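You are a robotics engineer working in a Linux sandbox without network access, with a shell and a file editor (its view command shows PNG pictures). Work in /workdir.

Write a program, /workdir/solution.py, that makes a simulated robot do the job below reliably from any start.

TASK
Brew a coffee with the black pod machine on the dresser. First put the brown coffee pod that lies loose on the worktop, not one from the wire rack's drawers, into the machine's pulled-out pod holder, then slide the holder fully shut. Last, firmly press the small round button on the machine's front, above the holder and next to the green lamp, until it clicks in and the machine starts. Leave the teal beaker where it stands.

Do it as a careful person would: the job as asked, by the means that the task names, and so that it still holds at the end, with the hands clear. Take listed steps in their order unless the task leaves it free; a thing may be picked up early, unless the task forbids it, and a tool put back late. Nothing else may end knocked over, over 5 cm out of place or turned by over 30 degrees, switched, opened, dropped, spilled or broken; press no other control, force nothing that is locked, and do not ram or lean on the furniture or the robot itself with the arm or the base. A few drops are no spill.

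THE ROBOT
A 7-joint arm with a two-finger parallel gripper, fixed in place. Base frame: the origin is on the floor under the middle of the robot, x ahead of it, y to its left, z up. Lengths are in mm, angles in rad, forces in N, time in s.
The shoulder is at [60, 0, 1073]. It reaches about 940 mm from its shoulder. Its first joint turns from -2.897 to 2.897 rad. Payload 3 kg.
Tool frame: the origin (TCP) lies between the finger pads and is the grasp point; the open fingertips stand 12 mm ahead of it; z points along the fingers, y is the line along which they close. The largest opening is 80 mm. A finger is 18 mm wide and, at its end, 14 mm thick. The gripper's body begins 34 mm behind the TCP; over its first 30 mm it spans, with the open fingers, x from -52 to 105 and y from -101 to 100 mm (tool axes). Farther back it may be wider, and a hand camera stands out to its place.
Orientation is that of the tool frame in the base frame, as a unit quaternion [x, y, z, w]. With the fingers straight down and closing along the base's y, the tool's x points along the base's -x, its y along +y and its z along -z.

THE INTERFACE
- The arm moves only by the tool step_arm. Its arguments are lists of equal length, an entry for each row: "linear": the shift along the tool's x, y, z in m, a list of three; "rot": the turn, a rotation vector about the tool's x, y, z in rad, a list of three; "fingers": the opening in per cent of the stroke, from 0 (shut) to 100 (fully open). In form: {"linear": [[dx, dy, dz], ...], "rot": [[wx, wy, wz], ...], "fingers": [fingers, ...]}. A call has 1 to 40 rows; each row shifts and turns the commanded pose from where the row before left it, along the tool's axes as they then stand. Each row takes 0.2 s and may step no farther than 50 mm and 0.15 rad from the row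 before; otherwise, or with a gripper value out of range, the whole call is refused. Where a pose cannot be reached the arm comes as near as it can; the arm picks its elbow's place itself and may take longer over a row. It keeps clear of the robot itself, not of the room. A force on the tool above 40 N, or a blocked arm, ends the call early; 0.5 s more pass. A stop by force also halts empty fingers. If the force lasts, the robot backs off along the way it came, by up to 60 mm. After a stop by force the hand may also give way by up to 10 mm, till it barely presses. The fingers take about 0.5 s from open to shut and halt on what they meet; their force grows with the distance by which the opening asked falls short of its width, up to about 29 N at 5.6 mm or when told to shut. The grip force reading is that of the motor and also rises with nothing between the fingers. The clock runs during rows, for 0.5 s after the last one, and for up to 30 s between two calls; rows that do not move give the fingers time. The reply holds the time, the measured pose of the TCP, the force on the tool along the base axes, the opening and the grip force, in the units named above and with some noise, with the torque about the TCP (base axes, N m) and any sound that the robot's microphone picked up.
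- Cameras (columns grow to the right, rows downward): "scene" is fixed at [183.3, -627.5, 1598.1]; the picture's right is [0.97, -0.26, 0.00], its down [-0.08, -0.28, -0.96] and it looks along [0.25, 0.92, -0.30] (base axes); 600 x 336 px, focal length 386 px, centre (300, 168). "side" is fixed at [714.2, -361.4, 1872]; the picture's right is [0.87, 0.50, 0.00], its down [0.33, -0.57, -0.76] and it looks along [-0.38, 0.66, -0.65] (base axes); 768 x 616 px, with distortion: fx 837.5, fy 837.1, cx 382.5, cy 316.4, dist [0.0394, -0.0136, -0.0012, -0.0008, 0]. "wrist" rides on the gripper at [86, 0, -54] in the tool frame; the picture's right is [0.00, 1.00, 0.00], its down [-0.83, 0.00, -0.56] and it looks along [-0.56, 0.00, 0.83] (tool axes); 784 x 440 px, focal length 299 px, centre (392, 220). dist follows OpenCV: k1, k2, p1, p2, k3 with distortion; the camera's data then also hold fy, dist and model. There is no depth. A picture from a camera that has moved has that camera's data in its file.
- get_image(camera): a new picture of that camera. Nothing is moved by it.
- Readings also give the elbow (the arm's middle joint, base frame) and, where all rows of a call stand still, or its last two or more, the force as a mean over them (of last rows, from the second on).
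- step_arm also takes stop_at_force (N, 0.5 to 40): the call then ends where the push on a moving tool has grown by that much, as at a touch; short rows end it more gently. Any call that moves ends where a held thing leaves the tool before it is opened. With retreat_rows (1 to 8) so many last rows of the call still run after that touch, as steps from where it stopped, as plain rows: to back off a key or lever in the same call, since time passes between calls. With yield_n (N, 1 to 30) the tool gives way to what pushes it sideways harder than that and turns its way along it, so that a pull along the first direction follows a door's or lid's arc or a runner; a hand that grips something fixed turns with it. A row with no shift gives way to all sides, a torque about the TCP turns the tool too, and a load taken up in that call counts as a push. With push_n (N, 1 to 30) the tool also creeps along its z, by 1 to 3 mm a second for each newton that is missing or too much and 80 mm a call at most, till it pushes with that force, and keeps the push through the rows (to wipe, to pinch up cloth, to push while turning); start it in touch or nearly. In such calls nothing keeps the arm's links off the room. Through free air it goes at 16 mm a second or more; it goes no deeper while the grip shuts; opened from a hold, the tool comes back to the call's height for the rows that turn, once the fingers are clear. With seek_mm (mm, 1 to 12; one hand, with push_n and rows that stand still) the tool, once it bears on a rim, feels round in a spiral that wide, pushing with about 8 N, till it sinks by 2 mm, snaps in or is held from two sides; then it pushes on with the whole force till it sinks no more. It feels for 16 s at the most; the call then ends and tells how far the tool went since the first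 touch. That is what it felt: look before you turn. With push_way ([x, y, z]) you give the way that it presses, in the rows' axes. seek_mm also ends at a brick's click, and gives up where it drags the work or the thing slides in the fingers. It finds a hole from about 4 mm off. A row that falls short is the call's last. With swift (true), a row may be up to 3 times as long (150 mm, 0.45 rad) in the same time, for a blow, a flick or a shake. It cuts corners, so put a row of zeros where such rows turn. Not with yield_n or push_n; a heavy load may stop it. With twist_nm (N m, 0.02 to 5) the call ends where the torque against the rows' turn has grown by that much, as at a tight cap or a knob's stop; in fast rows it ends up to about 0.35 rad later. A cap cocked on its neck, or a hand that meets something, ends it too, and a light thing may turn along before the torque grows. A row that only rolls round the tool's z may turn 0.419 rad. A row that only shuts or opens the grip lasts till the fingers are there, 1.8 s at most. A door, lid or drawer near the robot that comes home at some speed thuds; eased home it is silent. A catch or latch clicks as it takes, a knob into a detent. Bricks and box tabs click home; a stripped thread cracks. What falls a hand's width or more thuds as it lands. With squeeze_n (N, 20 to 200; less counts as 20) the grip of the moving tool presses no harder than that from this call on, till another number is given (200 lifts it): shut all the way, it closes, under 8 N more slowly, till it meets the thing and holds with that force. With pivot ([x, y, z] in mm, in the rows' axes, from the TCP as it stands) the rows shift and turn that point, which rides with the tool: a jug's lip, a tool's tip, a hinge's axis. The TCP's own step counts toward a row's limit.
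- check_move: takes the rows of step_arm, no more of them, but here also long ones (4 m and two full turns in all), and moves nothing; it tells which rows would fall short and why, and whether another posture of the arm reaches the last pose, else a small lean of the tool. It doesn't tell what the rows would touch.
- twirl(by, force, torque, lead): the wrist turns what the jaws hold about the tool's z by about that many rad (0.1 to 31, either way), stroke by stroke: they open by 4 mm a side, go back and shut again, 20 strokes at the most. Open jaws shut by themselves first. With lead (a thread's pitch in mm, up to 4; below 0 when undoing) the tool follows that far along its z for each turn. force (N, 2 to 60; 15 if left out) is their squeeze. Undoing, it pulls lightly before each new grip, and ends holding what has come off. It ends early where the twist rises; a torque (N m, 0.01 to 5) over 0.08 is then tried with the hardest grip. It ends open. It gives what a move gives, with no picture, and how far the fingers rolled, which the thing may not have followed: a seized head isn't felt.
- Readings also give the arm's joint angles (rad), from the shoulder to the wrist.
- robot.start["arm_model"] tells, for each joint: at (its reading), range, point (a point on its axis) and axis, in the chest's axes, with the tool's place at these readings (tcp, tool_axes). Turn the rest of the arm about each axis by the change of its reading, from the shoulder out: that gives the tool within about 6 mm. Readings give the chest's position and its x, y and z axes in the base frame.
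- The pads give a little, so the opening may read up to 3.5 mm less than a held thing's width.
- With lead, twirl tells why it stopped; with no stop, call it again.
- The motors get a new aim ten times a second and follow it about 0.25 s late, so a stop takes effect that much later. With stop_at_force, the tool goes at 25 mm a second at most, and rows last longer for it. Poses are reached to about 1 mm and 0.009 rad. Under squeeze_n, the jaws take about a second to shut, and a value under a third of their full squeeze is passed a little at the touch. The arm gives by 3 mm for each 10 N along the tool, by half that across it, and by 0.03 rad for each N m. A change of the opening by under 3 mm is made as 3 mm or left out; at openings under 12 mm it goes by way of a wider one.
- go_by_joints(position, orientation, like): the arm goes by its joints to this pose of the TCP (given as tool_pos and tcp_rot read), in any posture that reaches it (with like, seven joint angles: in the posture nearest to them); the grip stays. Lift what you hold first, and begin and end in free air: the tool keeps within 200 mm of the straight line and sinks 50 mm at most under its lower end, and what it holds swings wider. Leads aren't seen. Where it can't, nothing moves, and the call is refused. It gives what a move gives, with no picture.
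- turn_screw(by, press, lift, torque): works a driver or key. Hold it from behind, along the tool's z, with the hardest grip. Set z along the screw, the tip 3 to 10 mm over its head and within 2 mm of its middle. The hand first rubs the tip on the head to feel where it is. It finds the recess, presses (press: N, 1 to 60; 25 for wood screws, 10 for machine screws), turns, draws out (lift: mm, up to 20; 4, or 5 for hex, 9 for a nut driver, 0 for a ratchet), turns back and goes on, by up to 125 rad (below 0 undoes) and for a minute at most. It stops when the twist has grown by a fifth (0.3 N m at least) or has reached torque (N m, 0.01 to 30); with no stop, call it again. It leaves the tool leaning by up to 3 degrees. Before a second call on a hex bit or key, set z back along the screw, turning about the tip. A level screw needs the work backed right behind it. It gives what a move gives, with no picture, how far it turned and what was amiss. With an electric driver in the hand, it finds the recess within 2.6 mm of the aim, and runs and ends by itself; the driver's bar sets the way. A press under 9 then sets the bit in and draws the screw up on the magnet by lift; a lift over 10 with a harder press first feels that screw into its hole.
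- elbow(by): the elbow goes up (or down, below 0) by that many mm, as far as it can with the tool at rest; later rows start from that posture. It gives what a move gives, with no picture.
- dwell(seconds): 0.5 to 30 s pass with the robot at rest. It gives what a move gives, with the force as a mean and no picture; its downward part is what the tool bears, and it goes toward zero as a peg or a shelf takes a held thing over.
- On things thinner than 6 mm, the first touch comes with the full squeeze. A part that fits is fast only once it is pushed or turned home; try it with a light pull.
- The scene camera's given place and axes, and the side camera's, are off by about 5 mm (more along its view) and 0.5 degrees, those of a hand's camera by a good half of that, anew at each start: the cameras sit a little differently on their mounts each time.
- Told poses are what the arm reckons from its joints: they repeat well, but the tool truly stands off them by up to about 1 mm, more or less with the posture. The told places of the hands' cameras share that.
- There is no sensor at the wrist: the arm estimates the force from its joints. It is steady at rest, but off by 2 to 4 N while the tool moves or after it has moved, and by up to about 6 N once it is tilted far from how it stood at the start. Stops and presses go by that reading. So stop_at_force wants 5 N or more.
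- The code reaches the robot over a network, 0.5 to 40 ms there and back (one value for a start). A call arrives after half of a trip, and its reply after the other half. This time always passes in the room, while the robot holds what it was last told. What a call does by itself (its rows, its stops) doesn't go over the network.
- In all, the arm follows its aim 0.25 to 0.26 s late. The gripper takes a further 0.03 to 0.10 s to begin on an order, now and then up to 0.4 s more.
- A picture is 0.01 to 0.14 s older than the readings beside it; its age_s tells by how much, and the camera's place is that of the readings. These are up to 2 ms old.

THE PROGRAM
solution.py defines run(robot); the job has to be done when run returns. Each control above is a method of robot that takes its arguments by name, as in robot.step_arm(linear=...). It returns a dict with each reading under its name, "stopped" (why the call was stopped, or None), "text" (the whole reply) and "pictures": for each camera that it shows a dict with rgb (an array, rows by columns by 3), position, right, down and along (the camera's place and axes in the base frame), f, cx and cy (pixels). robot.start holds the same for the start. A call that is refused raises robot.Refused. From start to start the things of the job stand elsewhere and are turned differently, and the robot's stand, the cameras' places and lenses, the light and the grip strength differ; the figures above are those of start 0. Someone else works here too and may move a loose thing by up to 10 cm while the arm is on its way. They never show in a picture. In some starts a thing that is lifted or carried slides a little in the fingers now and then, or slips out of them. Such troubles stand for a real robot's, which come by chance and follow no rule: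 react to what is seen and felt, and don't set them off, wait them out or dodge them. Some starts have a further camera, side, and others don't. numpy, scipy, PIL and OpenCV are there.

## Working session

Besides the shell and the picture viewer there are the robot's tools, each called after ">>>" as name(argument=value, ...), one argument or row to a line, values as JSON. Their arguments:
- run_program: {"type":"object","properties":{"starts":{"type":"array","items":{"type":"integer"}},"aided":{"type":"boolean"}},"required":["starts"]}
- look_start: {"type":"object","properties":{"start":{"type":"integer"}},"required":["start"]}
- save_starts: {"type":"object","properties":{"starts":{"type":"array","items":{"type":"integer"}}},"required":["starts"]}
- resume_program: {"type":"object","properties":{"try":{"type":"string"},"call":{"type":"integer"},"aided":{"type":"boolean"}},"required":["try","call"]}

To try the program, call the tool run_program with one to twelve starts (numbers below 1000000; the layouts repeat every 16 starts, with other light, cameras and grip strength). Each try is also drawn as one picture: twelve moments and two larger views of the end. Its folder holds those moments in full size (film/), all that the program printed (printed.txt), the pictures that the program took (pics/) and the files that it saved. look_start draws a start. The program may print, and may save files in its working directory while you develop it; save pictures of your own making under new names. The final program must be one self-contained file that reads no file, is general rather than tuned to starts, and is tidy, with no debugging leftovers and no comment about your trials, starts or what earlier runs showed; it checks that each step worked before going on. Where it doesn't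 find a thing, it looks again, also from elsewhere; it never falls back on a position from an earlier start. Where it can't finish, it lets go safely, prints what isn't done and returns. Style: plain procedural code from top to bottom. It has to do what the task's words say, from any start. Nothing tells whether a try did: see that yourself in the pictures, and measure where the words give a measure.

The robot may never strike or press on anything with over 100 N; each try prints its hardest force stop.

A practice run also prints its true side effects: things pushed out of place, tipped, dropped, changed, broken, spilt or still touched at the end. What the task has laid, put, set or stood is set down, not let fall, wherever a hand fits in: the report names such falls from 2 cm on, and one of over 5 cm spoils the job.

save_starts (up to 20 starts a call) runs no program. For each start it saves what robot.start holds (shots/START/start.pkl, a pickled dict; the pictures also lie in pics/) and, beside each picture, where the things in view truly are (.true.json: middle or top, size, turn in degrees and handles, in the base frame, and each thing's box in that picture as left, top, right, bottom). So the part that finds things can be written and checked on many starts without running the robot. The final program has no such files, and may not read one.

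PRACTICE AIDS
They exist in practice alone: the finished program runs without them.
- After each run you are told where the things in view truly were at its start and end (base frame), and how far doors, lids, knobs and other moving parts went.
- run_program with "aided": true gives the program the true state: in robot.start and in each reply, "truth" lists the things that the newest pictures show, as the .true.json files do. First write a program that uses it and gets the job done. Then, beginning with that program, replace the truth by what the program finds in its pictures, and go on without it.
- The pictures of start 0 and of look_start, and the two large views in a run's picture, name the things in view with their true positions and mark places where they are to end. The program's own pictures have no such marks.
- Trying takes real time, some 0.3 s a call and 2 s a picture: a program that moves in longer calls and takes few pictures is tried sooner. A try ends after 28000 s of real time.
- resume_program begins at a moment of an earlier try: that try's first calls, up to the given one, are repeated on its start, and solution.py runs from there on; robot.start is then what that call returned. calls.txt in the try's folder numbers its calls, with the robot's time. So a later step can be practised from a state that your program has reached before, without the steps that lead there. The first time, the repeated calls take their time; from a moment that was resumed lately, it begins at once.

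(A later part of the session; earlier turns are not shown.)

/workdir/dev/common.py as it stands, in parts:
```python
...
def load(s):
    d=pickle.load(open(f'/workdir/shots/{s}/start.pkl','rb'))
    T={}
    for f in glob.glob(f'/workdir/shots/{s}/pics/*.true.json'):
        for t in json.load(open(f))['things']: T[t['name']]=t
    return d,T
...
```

```bash
cd /workdir; for s in 5 6 12; do head -22 runs/004_start$s/printed.txt | sed -E "s/, \('button.*//" | cut -c1-300; echo; done; python3 -c "
import cv2,pickle,numpy as np
rows=[]
O=[pickle.load(open(f'runs/004_start{s}/views.pkl','rb')) for s in (5,6,12)]
for tag in ['far','l','top','in','end','end2']:
    rows.append(np.hstack([cv2.resize(cv2.rotate([p['rgb'] for c,p,t,r in out if c==tag][0],cv2.ROTATE_180),None,fx=0.75,fy=0.75,interpolation=cv2.INTER_AREA) for out in O]))
cv2.imwrite('c1.png',np.vstack(rows)[...,::-1])
"
```

```text
far tcp [-220.19   -0.28 1399.9 ] F [ 1.84  1.13 -1.3 ] w 80.0 [] [('ee pod', [-42.0, 470.0, 925.0], 0, None), ('holder', [-13.0, -0.0, 1268.0], None, 85.0)
l tcp [-129.54   60.39 1399.8 ] F [ 0.99  1.56 -2.3 ] w 80.0 [] [('ee pod', [-42.0, 470.0, 925.0], 0, None), ('holder', [-13.0, -0.0, 1268.0], None, 85.0)
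r tcp [-130.6   -59.61 1399.3 ] F [ 1.13  0.99 -0.3 ] w 80.0 [] [('ee pod', [-42.0, 470.0, 925.0], 0, None), ('holder', [-13.0, -0.0, 1268.0], None, 85.0)
near tcp [ -69.16   -0.42 1370.6 ] F [ 0.99  0.71 -1.6 ] w 80.0 [] [('ee pod', [-42.0, 470.0, 925.0], 0, None), ('holder', [-13.0, -0.0, 1268.0], None, 85.0)
top tcp [-151.39  279.38 1330.5 ] F [0.71 1.56 0.  ] w 80.0 [] [('ee pod', [-42.0, 470.0, 925.0], 0, None), ('holder', [-13.0, -0.0, 1268.0], None, 85.0)
hover tcp [ -42.07  470.01 1054.8 ] F [ 0.64 -0.07 -0.1 ] w 80.0 [] [('ee pod', [-42.0, 470.0, 925.0], 0, None), ('holder', [-13.0, -0.0, 1268.0], None, 85.0)
hover tcp [-41.58 470.65 984.9 ] F [1.48 1.06 0.8 ] w 80.0 [] [('ee pod', [-42.0, 470.0, 925.0], 0, None), ('holder', [-13.0, -0.0, 1268.0], None, 85.0)
down tcp [-41.58 470.23 942.1 ] F [ 2.55 -1.13  0.1 ] w 80.0 [] [('ee pod', [-42.0, 470.0, 925.0], 0, None), ('holder', [-13.0, -0.0, 1268.0], None, 85.0)
shut tcp [-41.51 470.16 942.1 ] F [ 2.6  -1.15  0.14] w 44.6 [] [('ee pod', [-42.0, 470.0, 925.0], 0, None), ('holder', [-13.0, -0.0, 1268.0], None, 85.0)
lift tcp [-42.   470.23 984.7 ] F [1.91 0.21 0.2 ] w 44.6 [] [('ee pod', [-42.0, 470.0, 968.0], 0, None), ('holder', [-13.0, -0.0, 1268.0], None, 85.0)
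up tcp [ -60.74  270.33 1346.  ] F [ 1.63  1.48 -1.  ] w 44.4 [] [('ee pod', [-61.0, 270.0, 1329.0], 2, None), ('holder', [-13.0, -0.0, 1268.0], None, 85.0)
front tcp [ -58.41    0.28 1344.  ] F [ 1.56  1.13 -2.2 ] w 44.4 [] [('ee pod', [-59.0, 1.0, 1327.0], 2, None), ('holder', [-13.0, -0.0, 1268.0], None, 85.0)
over tcp [  -4.24    0.42 1340.  ] F [ 1.7   1.13 -1.4 ] w 44.4 [] [('ee pod', [-4.0, -0.0, 1323.0], 2, None), ('holder', [-13.0, -0.0, 1268.0], None, 85.0)
low tcp [  -4.53   -0.28 1312.  ] F [ 2.26  1.41 -1.7 ] w 44.4 [] [('ee pod', [-4.0, -0.0, 1295.0], 2, None), ('holder', [-13.0, -0.0, 1268.0], None, 85.0)
touch tcp [  -4.6     0.21 1304.3 ] F [1.63 1.63 1.  ] w 44.4 ["stopped in row 11: the force on the tool changed by as much as was asked; the commanded pose now lies on the row's line, as far along as the tool got"] [('ee pod', [-4.0, -0.0, 1287.0], 2, None), ('holder', [-13.0, -0.0, 1268.0], None, 
open tcp [  -4.67    0.14 1304.4 ] F [1.63 1.39 0.26] w 56.6 [] [('ee pod', [-6.0, -1.0, 1271.0], 0, None), ('holder', [-13.0, -0.0, 1268.0], None, 85.0)
in tcp [  -3.39   -0.57 1344.3 ] F [-0.    1.56 -2.4 ] w 56.6 [] [('ee pod', [-6.0, -1.0, 1271.0], 0, None), ('holder', [-13.0, -0.0, 1268.0], None, 85.0)
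pre tcp [-100.27   -0.14 1275.4 ] F [ 2.19  0.35 -0.4 ] w 0.0 [] [('ee pod', [-6.0, -1.0, 1271.0], 0, None), ('holder', [-13.0, -0.0, 1268.0], None, 85.0)
push tcp [ -49.64   -0.28 1275.4 ] F [ 0.2   0.17 -1.57] w 0.0 [] [('ee pod', [30.0, -1.0, 1271.0], 0, None), ('holder', [22.0, -1.0, 1268.0], None, 50.0)
push tcp [  -9.97    0.07 1275.  ] F [ 1.2   1.1  -1.08] w 0.0 [] [('ee pod', [69.0, -1.0, 1271.0], 0, None), ('holder', [62.0, -1.0, 1268.0], None, 10.4)
push tcp [  -7.92    0.14 1275.1 ] F [ 0.96  0.41 -1.83] w 0.0 [] [('ee pod', [71.0, -2.0, 1271.0], 0, None), ('holder', [64.0, 0.0, 1268.0], None, 8.0)
push tcp [  -6.79   -0.28 1275.  ] F [ 1.86  0.73 -2.44] w 0.0 [] [('ee pod', [72.0, -1.0, 1271.0], 0, None), ('holder', [65.0, 0.0, 1268.0], None, 7.1)

far tcp [-220.19   -0.14 1399.9 ] F [ 0.78  0.21 -1.4 ] w 80.0 [] [('ee pod', [-50.0, 309.0, 925.0], 0, None), ('holder', [-13.0, -0.0, 1268.0], None, 85.0)
l tcp [-129.47   61.02 1399.5 ] F [ 0.14  0.42 -0.9 ] w 80.0 [] [('ee pod', [-50.0, 309.0, 925.0], 0, None), ('holder', [-13.0, -0.0, 1268.0], None, 85.0)
r tcp [-130.18  -60.32 1399.9 ] F [ 0.57  0.71 -1.  ] w 80.0 [] [('ee pod', [-50.0, 309.0, 925.0], 0, None), ('holder', [-13.0, -0.0, 1268.0], None, 85.0)
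near tcp [ -69.93   -0.07 1370.7 ] F [ 0.57  0.42 -1.1 ] w 80.0 [] [('ee pod', [-50.0, 309.0, 925.0], 0, None), ('holder', [-13.0, -0.0, 1268.0], None, 85.0)
top tcp [-151.6   280.16 1329.6 ] F [ 0.35 -0.64 -0.6 ] w 80.0 [] [('ee pod', [-50.0, 309.0, 925.0], 0, None), ('holder', [-13.0, -0.0, 1268.0], None, 85.0)
hover tcp [ -50.77  307.87 1055.1 ] F [ 0.57 -0.57 -0.1 ] w 80.0 [] [('ee pod', [-50.0, 309.0, 925.0], 0, None), ('holder', [-13.0, -0.0, 1268.0], None, 85.0)
hover tcp [-49.99 309.08 983.9 ] F [ 0.  -1.7 -0.9] w 80.0 [] [('ee pod', [-50.0, 309.0, 925.0], 0, None), ('holder', [-13.0, -0.0, 1268.0], None, 85.0)
down tcp [-50.2  309.43 941.9 ] F [ 1.13 -1.7  -0.1 ] w 80.0 [] [('ee pod', [-50.0, 309.0, 925.0], 0, None), ('holder', [-13.0, -0.0, 1268.0], None, 85.0)
shut tcp [-50.28 309.5  942.  ] F [ 1.1  -1.78 -0.21] w 44.4 [] [('ee pod', [-50.0, 309.0, 925.0], 0, None), ('holder', [-13.0, -0.0, 1268.0], None, 85.0)
lift tcp [-50.13 308.09 984.9 ] F [ 0.35 -1.2  -1.3 ] w 44.4 [] [('ee pod', [-50.0, 308.0, 968.0], 3, None), ('holder', [-13.0, -0.0, 1268.0], None, 85.0)
up tcp [ -61.94  270.4  1345.3 ] F [ 0.42 -1.27 -1.2 ] w 44.2 [] [('ee pod', [-62.0, 270.0, 1328.0], 7, None), ('holder', [-13.0, -0.0, 1268.0], None, 85.0)
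front tcp [ -59.11    0.57 1344.7 ] F [ 0.28  0.14 -1.2 ] w 44.2 [] [('ee pod', [-59.0, -0.0, 1327.0], 7, None), ('holder', [-13.0, -0.0, 1268.0], None, 85.0)
over tcp [  -3.68    0.28 1340.5 ] F [-0.78 -1.48 -1.5 ] w 44.2 [] [('ee pod', [-4.0, -0.0, 1323.0], 7, None), ('holder', [-13.0, -0.0, 1268.0], None, 85.0)
low tcp [  -4.38    0.42 1311.6 ] F [ 0.71 -0.57 -1.  ] w 44.2 [] [('ee pod', [-5.0, 1.0, 1294.0], 7, None), ('holder', [-13.0, -0.0, 1268.0], None, 85.0)
touch tcp [  -4.24    0.71 1304.2 ] F [ 0.21 -0.07  0.3 ] w 44.2 ["stopped in row 11: the force on the tool changed by as much as was asked; the commanded pose now lies on the row's line, as far along as the tool got"] [('ee pod', [-4.0, -0.0, 1287.0], 7, None), ('holder', [-13.0, -0.0, 1268.0], Non
open tcp [  -4.24    0.57 1304.3 ] F [ 0.21 -0.54 -0.2 ] w 56.2 [] [('ee pod', [5.0, -4.0, 1271.0], 0, None), ('holder', [-13.0, -0.0, 1268.0], None, 85.0)
in tcp [  -3.82   -0.71 1344.4 ] F [ 0.42 -0.57 -1.4 ] w 56.2 [] [('ee pod', [5.0, -4.0, 1271.0], 0, None), ('holder', [-13.0, -0.0, 1268.0], None, 85.0)
pre tcp [-100.83    0.85 1275.3 ] F [ 0.92 -0.78 -1.2 ] w 0.0 [] [('ee pod', [5.0, -4.0, 1271.0], 0, None), ('holder', [-13.0, -0.0, 1268.0], None, 85.0)
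push tcp [ -49.36   -0.   1275.  ] F [-0.43  0.21 -1.73] w 0.0 [] [('ee pod', [40.0, -4.0, 1271.0], 0, None), ('holder', [23.0, 0.0, 1268.0], None, 50.0)
push tcp [  -9.48   -0.14 1274.8 ] F [-0.83  0.07 -1.02] w 0.0 [] [('ee pod', [79.0, -4.0, 1271.0], 0, None), ('holder', [62.0, -1.0, 1268.0], None, 10.8)
push tcp [  -7.92   -0.28 1274.8 ] F [-0.57  0.19 -1.01] w 0.0 [] [('ee pod', [81.0, -4.0, 1271.0], 0, None), ('holder', [64.0, 0.0, 1268.0], None, 8.7)
push tcp [  -7.07   -0.14 1275.9 ] F [-0.29 -0.16 -1.42] w 0.0 [] [('ee pod', [82.0, -4.0, 1271.0], 0, None), ('holder', [64.0, -1.0, 1268.0], None, 7.9)

far tcp [-220.69    0.21 1399.7 ] F [ 0.99 -1.41 -0.3 ] w 80.0 [] [('ee pod', [-90.0, 462.0, 925.0], 0, None), ('holder', [-13.0, 0.0, 1268.0], None, 85.0)
l tcp [-129.47   59.61 1399.4 ] F [-0.07 -0.21 -0.2 ] w 80.0 [] [('ee pod', [-90.0, 462.0, 925.0], 0, None), ('holder', [-13.0, 0.0, 1268.0], None, 85.0)
r tcp [-130.39  -60.1  1400.5 ] F [ 0.42 -0.14 -0.5 ] w 80.0 [] [('ee pod', [-90.0, 462.0, 925.0], 0, None), ('holder', [-13.0, 0.0, 1268.0], None, 85.0)
near tcp [ -70.22    1.06 1369.4 ] F [-0.78 -0.35 -0.4 ] w 80.0 [] [('ee pod', [-90.0, 462.0, 925.0], 0, None), ('holder', [-13.0, 0.0, 1268.0], None, 85.0)
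top tcp [-150.19  279.73 1330.5 ] F [-0.42 -0.71 -1.6 ] w 80.0 [] [('ee pod', [-90.0, 462.0, 925.0], 0, None), ('holder', [-13.0, 0.0, 1268.0], None, 85.0)
hover tcp [ -89.45  461.95 1055.2 ] F [ 0.92 -0.07 -1.5 ] w 80.0 [] [('ee pod', [-90.0, 462.0, 925.0], 0, None), ('holder', [-13.0, 0.0, 1268.0], None, 85.0)
hover tcp [-89.94 462.02 985.4 ] F [ 0.64 -0.64 -0.5 ] w 80.0 [] [('ee pod', [-90.0, 462.0, 925.0], 0, None), ('holder', [-13.0, 0.0, 1268.0], None, 85.0)
down tcp [-89.1  461.32 942.1 ] F [-0.49  0.21 -1.5 ] w 80.0 [] [('ee pod', [-90.0, 462.0, 925.0], 0, None), ('holder', [-13.0, 0.0, 1268.0], None, 85.0)
shut tcp [-89.1  461.32 942.3 ] F [-0.57  0.31 -1.44] w 44.1 [] [('ee pod', [-89.0, 461.0, 925.0], 0, None), ('holder', [-13.0, 0.0, 1268.0], None, 85.0)
lift tcp [-90.3  461.39 985.  ] F [-0.64  0.07 -1.  ] w 44.1 [] [('ee pod', [-91.0, 461.0, 968.0], 0, None), ('holder', [-13.0, 0.0, 1268.0], None, 85.0)
up tcp [ -60.74  271.32 1345.2 ] F [ 0.28 -1.13  0.1 ] w 44.1 [] [('ee pod', [-62.0, 271.0, 1328.0], 0, None), ('holder', [-13.0, 0.0, 1268.0], None, 85.0)
front tcp [ -59.18   -0.35 1344.6 ] F [ 0.28 -0.71 -1.4 ] w 44.1 [] [('ee pod', [-59.0, -1.0, 1328.0], 0, None), ('holder', [-13.0, 0.0, 1268.0], None, 85.0)
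over tcp [  -3.46   -0.07 1339.5 ] F [ 0.78 -0.49 -1.8 ] w 44.1 [] [('ee pod', [-4.0, -1.0, 1322.0], 0, None), ('holder', [-13.0, 0.0, 1268.0], None, 85.0)
low tcp [  -4.6     0.35 1313.3 ] F [ 0.42 -1.27 -1.2 ] w 44.1 [] [('ee pod', [-5.0, -1.0, 1296.0], 0, None), ('holder', [-13.0, 0.0, 1268.0], None, 85.0)
touch tcp [  -4.38    0.28 1303.9 ] F [ 0.21 -0.92 -0.4 ] w 44.1 ["stopped in row 13: the force on the tool changed by as much as was asked; the commanded pose now lies on the row's line, as far along as the tool got"] [('ee pod', [-5.0, -1.0, 1287.0], 0, None), ('holder', [-13.0, 0.0, 1268.0], None
open tcp [  -4.38    0.28 1304.  ] F [-0.01 -0.86 -0.32] w 56.2 [] [('ee pod', [-4.0, 5.0, 1271.0], 0, None), ('holder', [-13.0, 0.0, 1268.0], None, 84.9)
in tcp [  -4.31   -0.21 1344.3 ] F [-0.14  0.14  0.4 ] w 56.2 [] [('ee pod', [-4.0, 5.0, 1271.0], 0, None), ('holder', [-13.0, 0.0, 1268.0], None, 84.9)
pre tcp [ -99.63    0.21 1275.2 ] F [-1.2  -0.92 -0.1 ] w 0.0 [] [('ee pod', [-4.0, 5.0, 1271.0], 0, None), ('holder', [-13.0, 0.0, 1268.0], None, 84.9)
push tcp [ -50.2     0.42 1275.2 ] F [-0.34 -1.22 -0.39] w 0.0 [] [('ee pod', [30.0, 5.0, 1271.0], 0, None), ('holder', [21.0, -0.0, 1268.0], None, 51.0)
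push tcp [  -9.55   -0.21 1274.6 ] F [ 0.26 -1.66 -0.89] w 0.0 [] [('ee pod', [71.0, 5.0, 1271.0], 0, None), ('holder', [62.0, -0.0, 1268.0], None, 10.1)
push tcp [  -7.92    0.   1274.7 ] F [ 0.16 -1.18 -0.69] w 0.0 [] [('ee pod', [73.0, 5.0, 1271.0], 0, None), ('holder', [64.0, -0.0, 1268.0], None, 8.8)
push tcp [  -6.51    0.14 1275.5 ] F [ 0.41 -1.36 -1.44] w 0.0 ['heard: click'] [('ee pod', [83.0, 6.0, 1271.0], 0, None), ('holder', [72.0, -0.0, 1268.0], None, 0.0)
```

View /workdir/c1.png

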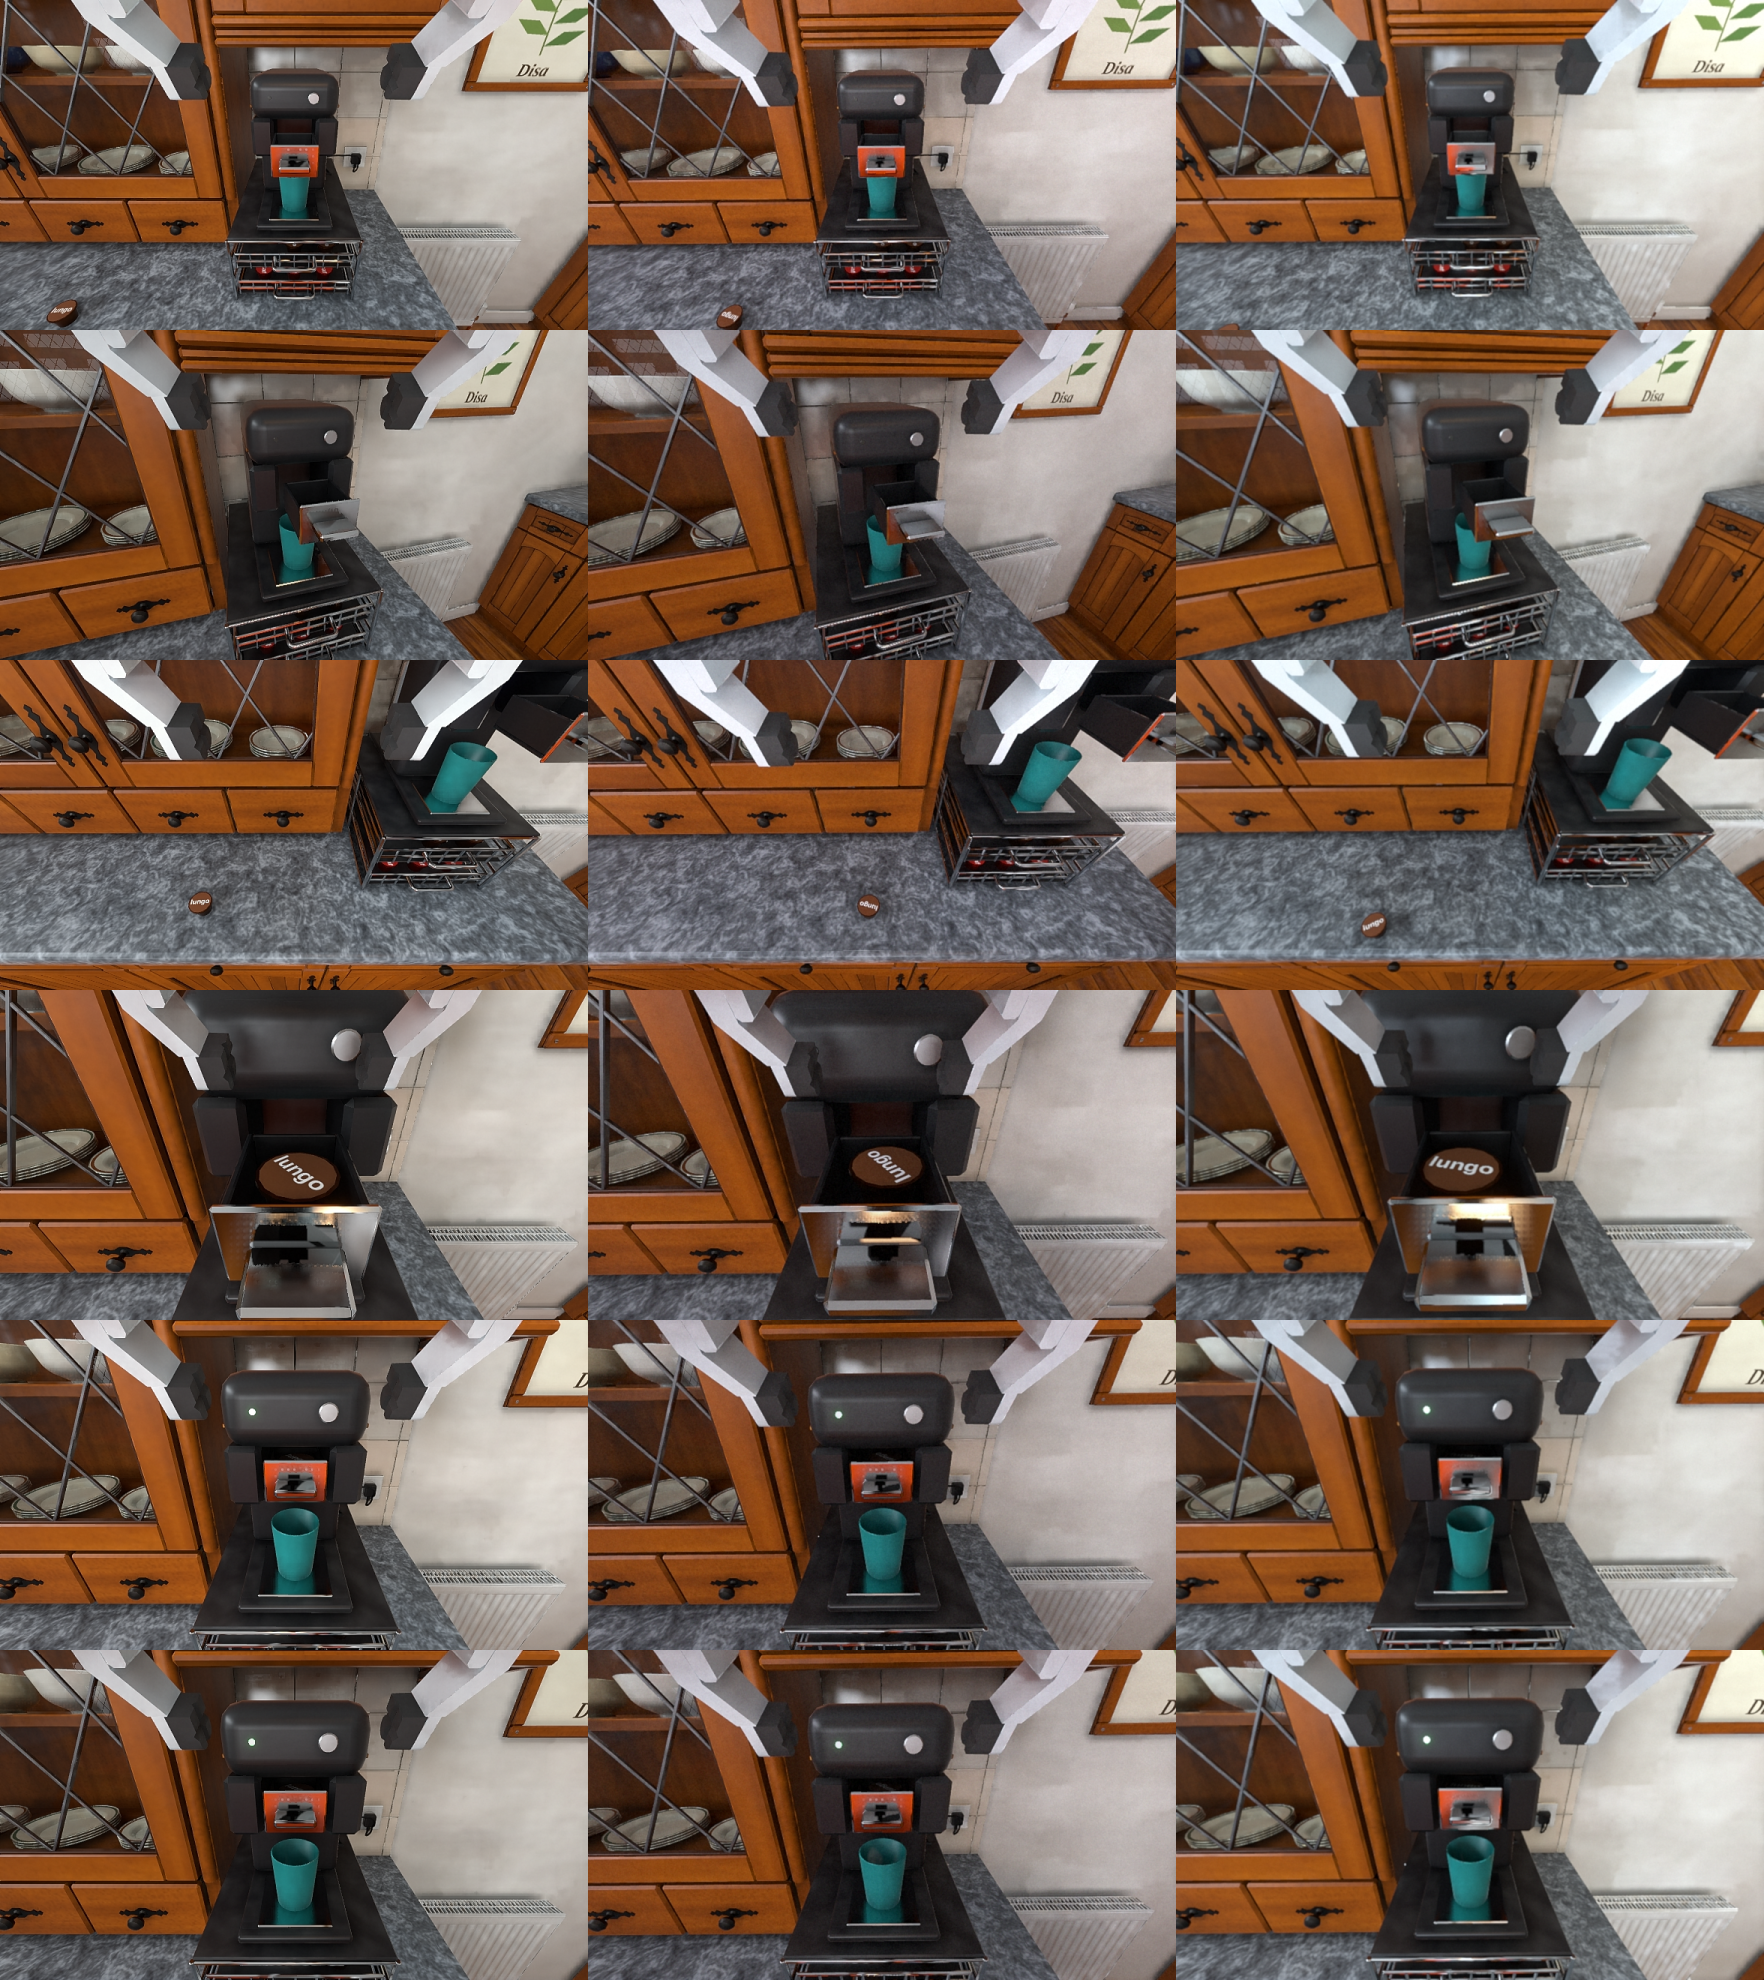

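>>> run_program(
  starts=[0,1,2,3,7,8,9,10,11,13,14,15],
  aided=true,
)

```text
start 0: the program ran to its end; ended at 62 s after 53 calls; force stops 0; side effects: none; picture: runs/005_start0/film.png
truly, at the start (base frame, mm): coffee pod middle [401.0, 282.0, 925.0], turned 118.0 degrees; coffee machine holder top [570.0, 103.0, 1256.0], turned -135.0 degrees; pod holder middle [561.0, 94.0, 1268.0], slid to 85.0 (shut 0.0, open 85.0); coffee button middle [620.0, 111.0, 1344.0], slid to -0.0 (shut 0.0, open 3.0)
truly, at the end (base frame, mm): coffee pod middle [637.0, 168.0, 1271.0], turned 114.0 degrees; pod holder middle [621.0, 155.0, 1268.0], slid to 0.0 (shut 0.0, open 85.0); coffee button middle [620.0, 111.0, 1344.0], slid to -0.0 (shut 0.0, open 3.0); espresso beaker middle [629.0, 163.0, 1154.0], turned -135.0 degrees; pod coffee machine middle [707.0, 240.0, 1235.0], turned -45.0 degrees; mug middle [718.0, 308.0, 1536.0], turned -39.0 degrees; coffee pod middle [608.0, 141.0, 1022.0], turned -135.0 degrees; mug middle [814.0, 208.0, 1536.0], turned -48.0 degrees; coffee pod middle [658.0, 92.0, 1022.0], turned -135.0 degrees; wire pod rack middle [707.0, 240.0, 1000.0], turned -45.0 degrees; mug middle [913.0, 113.0, 1536.0], turned -41.0 degrees; coffee water tank middle [791.0, 324.0, 1188.0], turned -45.0 degrees; upper pod drawer middle [702.0, 235.0, 1011.0], slid to 0.0 (shut 0.0, open 200.0); coffee pod middle [608.0, 141.0, 939.0], turned -135.0 degrees
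truly, parts that move: pod holder slides from 0 (shut) to 85 (open) mm: 85 at the start, 0 to 85 on the way, 0 at the end; coffee button slides from 0 (shut) to 3 (open) mm: -0 at the start, -0 to 2.4 on the way, -0 at the end; upper pod drawer slides from 0 (shut) to 200 (open) mm: 0 at the start, 0 to 0 on the way, 0 at the end; tea light drawer slides from 0 (shut) to 205 (open) mm: 0 at the start, 0 to 0 on the way, 0 at the end; lower pod drawer slides from 0 (shut) to 200 (open) mm: 0 at the start, 0 to 0 on the way, 0 at the end; battery drawer slides from 0 (shut) to 394 (open) mm: 0 at the start, 0 to 0 on the way, 0 at the end; right china cupboard door turns from 0 (shut) to 100 (open) degrees: 0 at the start, 0 to 0 on the way, 0 at the end
 1268.0], None, 7.6), ('button', [41.0, -30.0, 1344.0], None, -0.0)]
push tcp [  -5.59   -0.07 1275.2 ] F [-0.04 -1.99  1.24] w 0.0 ['heard: click'] [('ee pod', [93.0, -1.0, 1271.0], 0, None), ('holder', [73.0, 1.0, 1268.0], None, 0.0), ('button', [41.0, -30.0, 1344.0], None, -0.0)]
shut tcp [ -70.43    0.14 1370.6 ] F [ 0.78 -1.34  0.5 ] w 80.0 [] [('ee pod', [93.0, -1.0, 1271.0], 0, None), ('holder', [73.0, 1.0, 1268.0], None, 0.0), ('button', [41.0, -30.0, 1344.0], None, -0.0)]
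prebtn tcp [   0.35  -30.48 1343.5 ] F [-0.57 -0.99  1.1 ] w 0.0 [] [('ee pod', [93.0, -1.0, 1271.0], 0, None), ('holder', [73.0, 1.0, 1268.0], None, 0.0), ('button', [41.0, -30.0, 1344.0], None, -0.0)]
btn tcp [  21.64  -28.99 1344.1 ] F [-0.03 -1.29  1.43] w 0.0 [] [('ee pod', [93.0, -1.0, 1271.0], 0, None), ('holder', [73.0, 1.0, 1268.0], None, 0.0), ('button', [41.0, -30.0, 1344.0], None, -0.0)]
btn tcp [  23.48  -30.55 1343.8 ] F [-1.22 -2.34  1.3 ] w 0.0 [] [('ee pod', [93.0, -1.0, 1271.0], 0, None), ('holder', [73.0, 1.0, 1268.0], None, 0.0), ('button', [41.0, -30.0, 1344.0], None, -0.0)]
btn tcp [  23.48  -30.55 1343.9 ] F [-0.88 -1.74  3.09] w 0.0 [] [('ee pod', [93.0, -1.0, 1271.0], 0, None), ('holder', [73.0, 1.0, 1268.0], None, 0.0), ('button', [41.0, -30.0, 1344.0], None, -0.0)]
btn tcp [  24.89  -29.42 1344.  ] F [-1.59 -0.29  2.39] w 0.0 [] [('ee pod', [93.0, -1.0, 1271.0], 0, None), ('holder', [73.0, 1.0, 1268.0], None, 0.0), ('button', [42.0, -30.0, 1344.0], None, 0.2)]
btn tcp [  26.02  -30.12 1344.3 ] F [-1.05 -0.42  1.42] w 0.0 [] [('ee pod', [93.0, -1.0, 1271.0], 0, None), ('holder', [73.0, 1.0, 1268.0], None, 0.0), ('button', [43.0, -30.0, 1344.0], None, 1.6)]
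btn tcp [  27.08  -30.48 1344.8 ] F [-2.48 -1.31  0.89] w 0.0 ['heard: click'] [('ee pod', [93.0, -1.0, 1271.0], 0, None), ('holder', [73.0, 1.0, 1268.0], None, 0.0), ('button', [44.0, -30.0, 1344.0], None, 2.4)]
back tcp [   0.07  -29.34 1343.4 ] F [-0.21 -1.48  1.6 ] w 0.0 [] [('ee pod', [93.0, -1.0, 1271.0], 0, None), ('holder', [73.0, 1.0, 1268.0], None, 0.0), ('button', [41.0, -30.0, 1344.0], None, -0.0)]
end tcp [ -69.58   -0.71 1369.5 ] F [ 1.06 -0.78  0.1 ] w 80.0 [] [('ee pod', [93.0, -1.0, 1271.0], 0, None), ('holder', [73.0, 1.0, 1268.0], None, 0.0), ('button', [41.0, -30.0, 1344.0], None, -0.0)]
 tcp [ -69.58   -0.71 1369.6 ] F [ 0.88 -1.12  0.13] w 80.0 [] [('ee pod', [93.0, -1.0, 1271.0], 0, None), ('holder', [73.0, 1.0, 1268.0], None, 0.0), ('button', [41.0, -30.0, 1344.0], None, -0.0)]

start 1: the program ran to its end; ended at 62 s after 53 calls; force stops 0; side effects: none; picture: runs/005_start1/film.png
truly, at the start (base frame, mm): coffee pod middle [617.0, 444.0, 925.0], turned -134.0 degrees; coffee machine holder top [676.0, -30.0, 1256.0], turned 180.0 degrees; pod holder middle [664.0, -30.0, 1268.0], slid to 85.0 (shut 0.0, open 85.0); coffee button middle [717.0, -60.0, 1344.0], slid to -0.0 (shut 0.0, open 3.0)
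truly, at the end (base frame, mm): coffee pod middle [765.0, -28.0, 1271.0], turned 98.0 degrees; pod holder middle [749.0, -30.0, 1268.0], slid to 0.0 (shut 0.0, open 85.0); coffee button middle [717.0, -60.0, 1344.0], slid to -0.0 (shut 0.0, open 3.0); espresso beaker middle [760.0, -30.0, 1154.0], turned -180.0 degrees; pod coffee machine middle [870.0, -30.0, 1235.0], turned -90.0 degrees; mug middle [926.0, 10.0, 1536.0], turned -84.0 degrees; mug middle [923.0, -128.0, 1536.0], turned -93.0 degrees; coffee pod middle [730.0, -30.0, 1022.0], turned -180.0 degrees; coffee pod middle [730.0, -100.0, 1022.0], turned -180.0 degrees; coffee pod middle [800.0, 40.0, 1022.0], turned -180.0 degrees; wire pod rack middle [870.0, -30.0, 1000.0], turned -90.0 degrees; coffee water tank middle [988.0, -30.0, 1188.0], turned -90.0 degrees; upper pod drawer middle [862.0, -30.0, 1011.0], slid to 0.0 (shut 0.0, open 200.0)
truly, parts that move: pod holder slides from 0 (shut) to 85 (open) mm: 85 at the start, 0 to 85 on the way, 0 at the end; coffee button slides from 0 (shut) to 3 (open) mm: -0 at the start, -0 to 2.3 on the way, -0 at the end; upper pod drawer slides from 0 (shut) to 200 (open) mm: 0 at the start, 0 to 0 on the way, 0 at the end; battery drawer slides from 0 (shut) to 394 (open) mm: 0 at the start, 0 to 0 on the way, 0 at the end; clothes peg drawer slides from 0 (shut) to 205 (open) mm: 0 at the start, 0 to 0 on the way, 0 at the end; tea light drawer slides from 0 (shut) to 205 (open) mm: 0 at the start, 0 to 0 on the way, 0 at the end; right china cupboard door turns from 0 (shut) to 100 (open) degrees: 0 at the start, 0 to 0 on the way, 0 at the end; lower pod drawer slides from 0 (shut) to 200 (open) mm: 0 at the start, 0 to 0 on the way, 0 at the end
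od', [80.0, 2.0, 1271.0], 0, None), ('holder', [65.0, 0.0, 1268.0], None, 7.1), ('button', [41.0, -30.0, 1344.0], None, -0.0)]
push tcp [  -5.3   -0.2 1275.1] F [-0.88  3.17  1.68] w 0.0 [] [('ee pod', [81.0, 2.0, 1271.0], 0, None), ('holder', [66.0, 0.0, 1268.0], None, 6.0), ('button', [41.0, -30.0, 1344.0], None, -0.0)]
push tcp [  -2.9    0.1 1275.1] F [-2.61  0.88  1.05] w 0.0 ['heard: click'] [('ee pod', [89.0, 2.0, 1271.0], 0, None), ('holder', [73.0, 0.0, 1268.0], None, 0.0), ('button', [41.0, -30.0, 1344.0], None, -0.0)]
shut tcp [ -69.8   -0.2 1369.6] F [ 0.2 -1.8 -0.2] w 80.0 [] [('ee pod', [89.0, 2.0, 1271.0], 0, None), ('holder', [73.0, 0.0, 1268.0], None, 0.0), ('button', [41.0, -30.0, 1344.0], None, -0.0)]
prebtn tcp [   0.1  -29.4 1344.7] F [ 1.  -0.3  1.3] w 0.0 [] [('ee pod', [89.0, 2.0, 1271.0], 0, None), ('holder', [73.0, 0.0, 1268.0], None, 0.0), ('button', [41.0, -30.0, 1344.0], None, -0.0)]
btn tcp [  21.7  -30.7 1343.5] F [-0.22  0.99 -0.37] w 0.0 [] [('ee pod', [89.0, 2.0, 1271.0], 0, None), ('holder', [73.0, 0.0, 1268.0], None, 0.0), ('button', [41.0, -30.0, 1344.0], None, -0.0)]
btn tcp [  23.3  -30.1 1344. ] F [-1.85  0.13  1.56] w 0.0 [] [('ee pod', [89.0, 2.0, 1271.0], 0, None), ('holder', [73.0, 0.0, 1268.0], None, 0.0), ('button', [41.0, -30.0, 1344.0], None, -0.0)]
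btn tcp [  23.3  -30.1 1344. ] F [-2.04  0.26  1.73] w 0.0 [] [('ee pod', [89.0, 2.0, 1271.0], 0, None), ('holder', [73.0, 0.0, 1268.0], None, 0.0), ('button', [41.0, -30.0, 1344.0], None, -0.0)]
btn tcp [  25.   -29.8 1344.4] F [-1.68  1.04  1.35] w 0.0 [] [('ee pod', [89.0, 2.0, 1271.0], 0, None), ('holder', [73.0, 0.0, 1268.0], None, 0.0), ('button', [43.0, -30.0, 1344.0], None, 1.3)]
btn tcp [  26.   -29.6 1344.6] F [-2.82  1.1   1.43] w 0.0 ['heard: click'] [('ee pod', [89.0, 2.0, 1271.0], 0, None), ('holder', [73.0, 0.0, 1268.0], None, 0.0), ('button', [44.0, -30.0, 1344.0], None, 2.3)]
back tcp [   1.   -30.1 1343.4] F [-0.3  0.5 -0.1] w 0.0 [] [('ee pod', [89.0, 2.0, 1271.0], 0, None), ('holder', [73.0, 0.0, 1268.0], None, 0.0), ('button', [41.0, -30.0, 1344.0], None, -0.0)]
end tcp [ -69.9    0.4 1370.2] F [-0.2  0.6  1. ] w 79.8 [] [('ee pod', [89.0, 2.0, 1271.0], 0, None), ('holder', [73.0, 0.0, 1268.0], None, 0.0), ('button', [41.0, -30.0, 1344.0], None, -0.0)]
 tcp [ -69.9    0.4 1370.2] F [-0.31  0.69  1.11] w 79.8 [] [('ee pod', [89.0, 2.0, 1271.0], 0, None), ('holder', [73.0, 0.0, 1268.0], None, 0.0), ('button', [41.0, -30.0, 1344.0], None, -0.0)]

start 2: the program ran to its end; ended at 61 s after 51 calls; force stops 0; side effects: none; picture: runs/005_start2/film.png
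truly, at the start (base frame, mm): coffee pod middle [318.0, 722.0, 925.0], turned 69.0 degrees; coffee machine holder top [426.0, 320.0, 1256.0], turned 180.0 degrees; pod holder middle [414.0, 320.0, 1268.0], slid to 85.0 (shut 0.0, open 85.0); coffee button middle [468.0, 290.0, 1344.0], slid to -0.0 (shut 0.0, open 3.0); mug middle [673.0, 221.0, 1536.0], turned -93.0 degrees; pod coffee machine middle [620.0, 320.0, 1235.0], turned -90.0 degrees; espresso beaker middle [510.0, 320.0, 1154.0], turned 180.0 degrees; mug middle [676.0, 360.0, 1536.0], turned -84.0 degrees
truly, at the end (base frame, mm): coffee pod middle [508.0, 326.0, 1271.0], turned 19.0 degrees; pod holder middle [499.0, 320.0, 1268.0], slid to 0.0 (shut 0.0, open 85.0); coffee button middle [468.0, 290.0, 1344.0], slid to -0.0 (shut 0.0, open 3.0); espresso beaker middle [510.0, 320.0, 1154.0], turned 180.0 degrees; pod coffee machine middle [620.0, 320.0, 1235.0], turned -90.0 degrees; mug middle [676.0, 360.0, 1536.0], turned -84.0 degrees; coffee pod middle [480.0, 320.0, 1022.0], turned 180.0 degrees; mug middle [673.0, 221.0, 1536.0], turned -93.0 degrees; coffee pod middle [480.0, 250.0, 1022.0], turned 180.0 degrees; coffee pod middle [550.0, 320.0, 1022.0], turned 180.0 degrees; coffee pod middle [550.0, 390.0, 1022.0], turned 180.0 degrees; coffee pod middle [550.0, 250.0, 1022.0], turned 180.0 degrees; wire pod rack middle [620.0, 320.0, 1000.0], turned -90.0 degrees; coffee water tank middle [738.0, 320.0, 1188.0], turned -90.0 degrees; upper pod drawer middle [612.0, 320.0, 1011.0], slid to 0.0 (shut 0.0, open 200.0); coffee pod middle [480.0, 320.0, 939.0], turned 180.0 degrees
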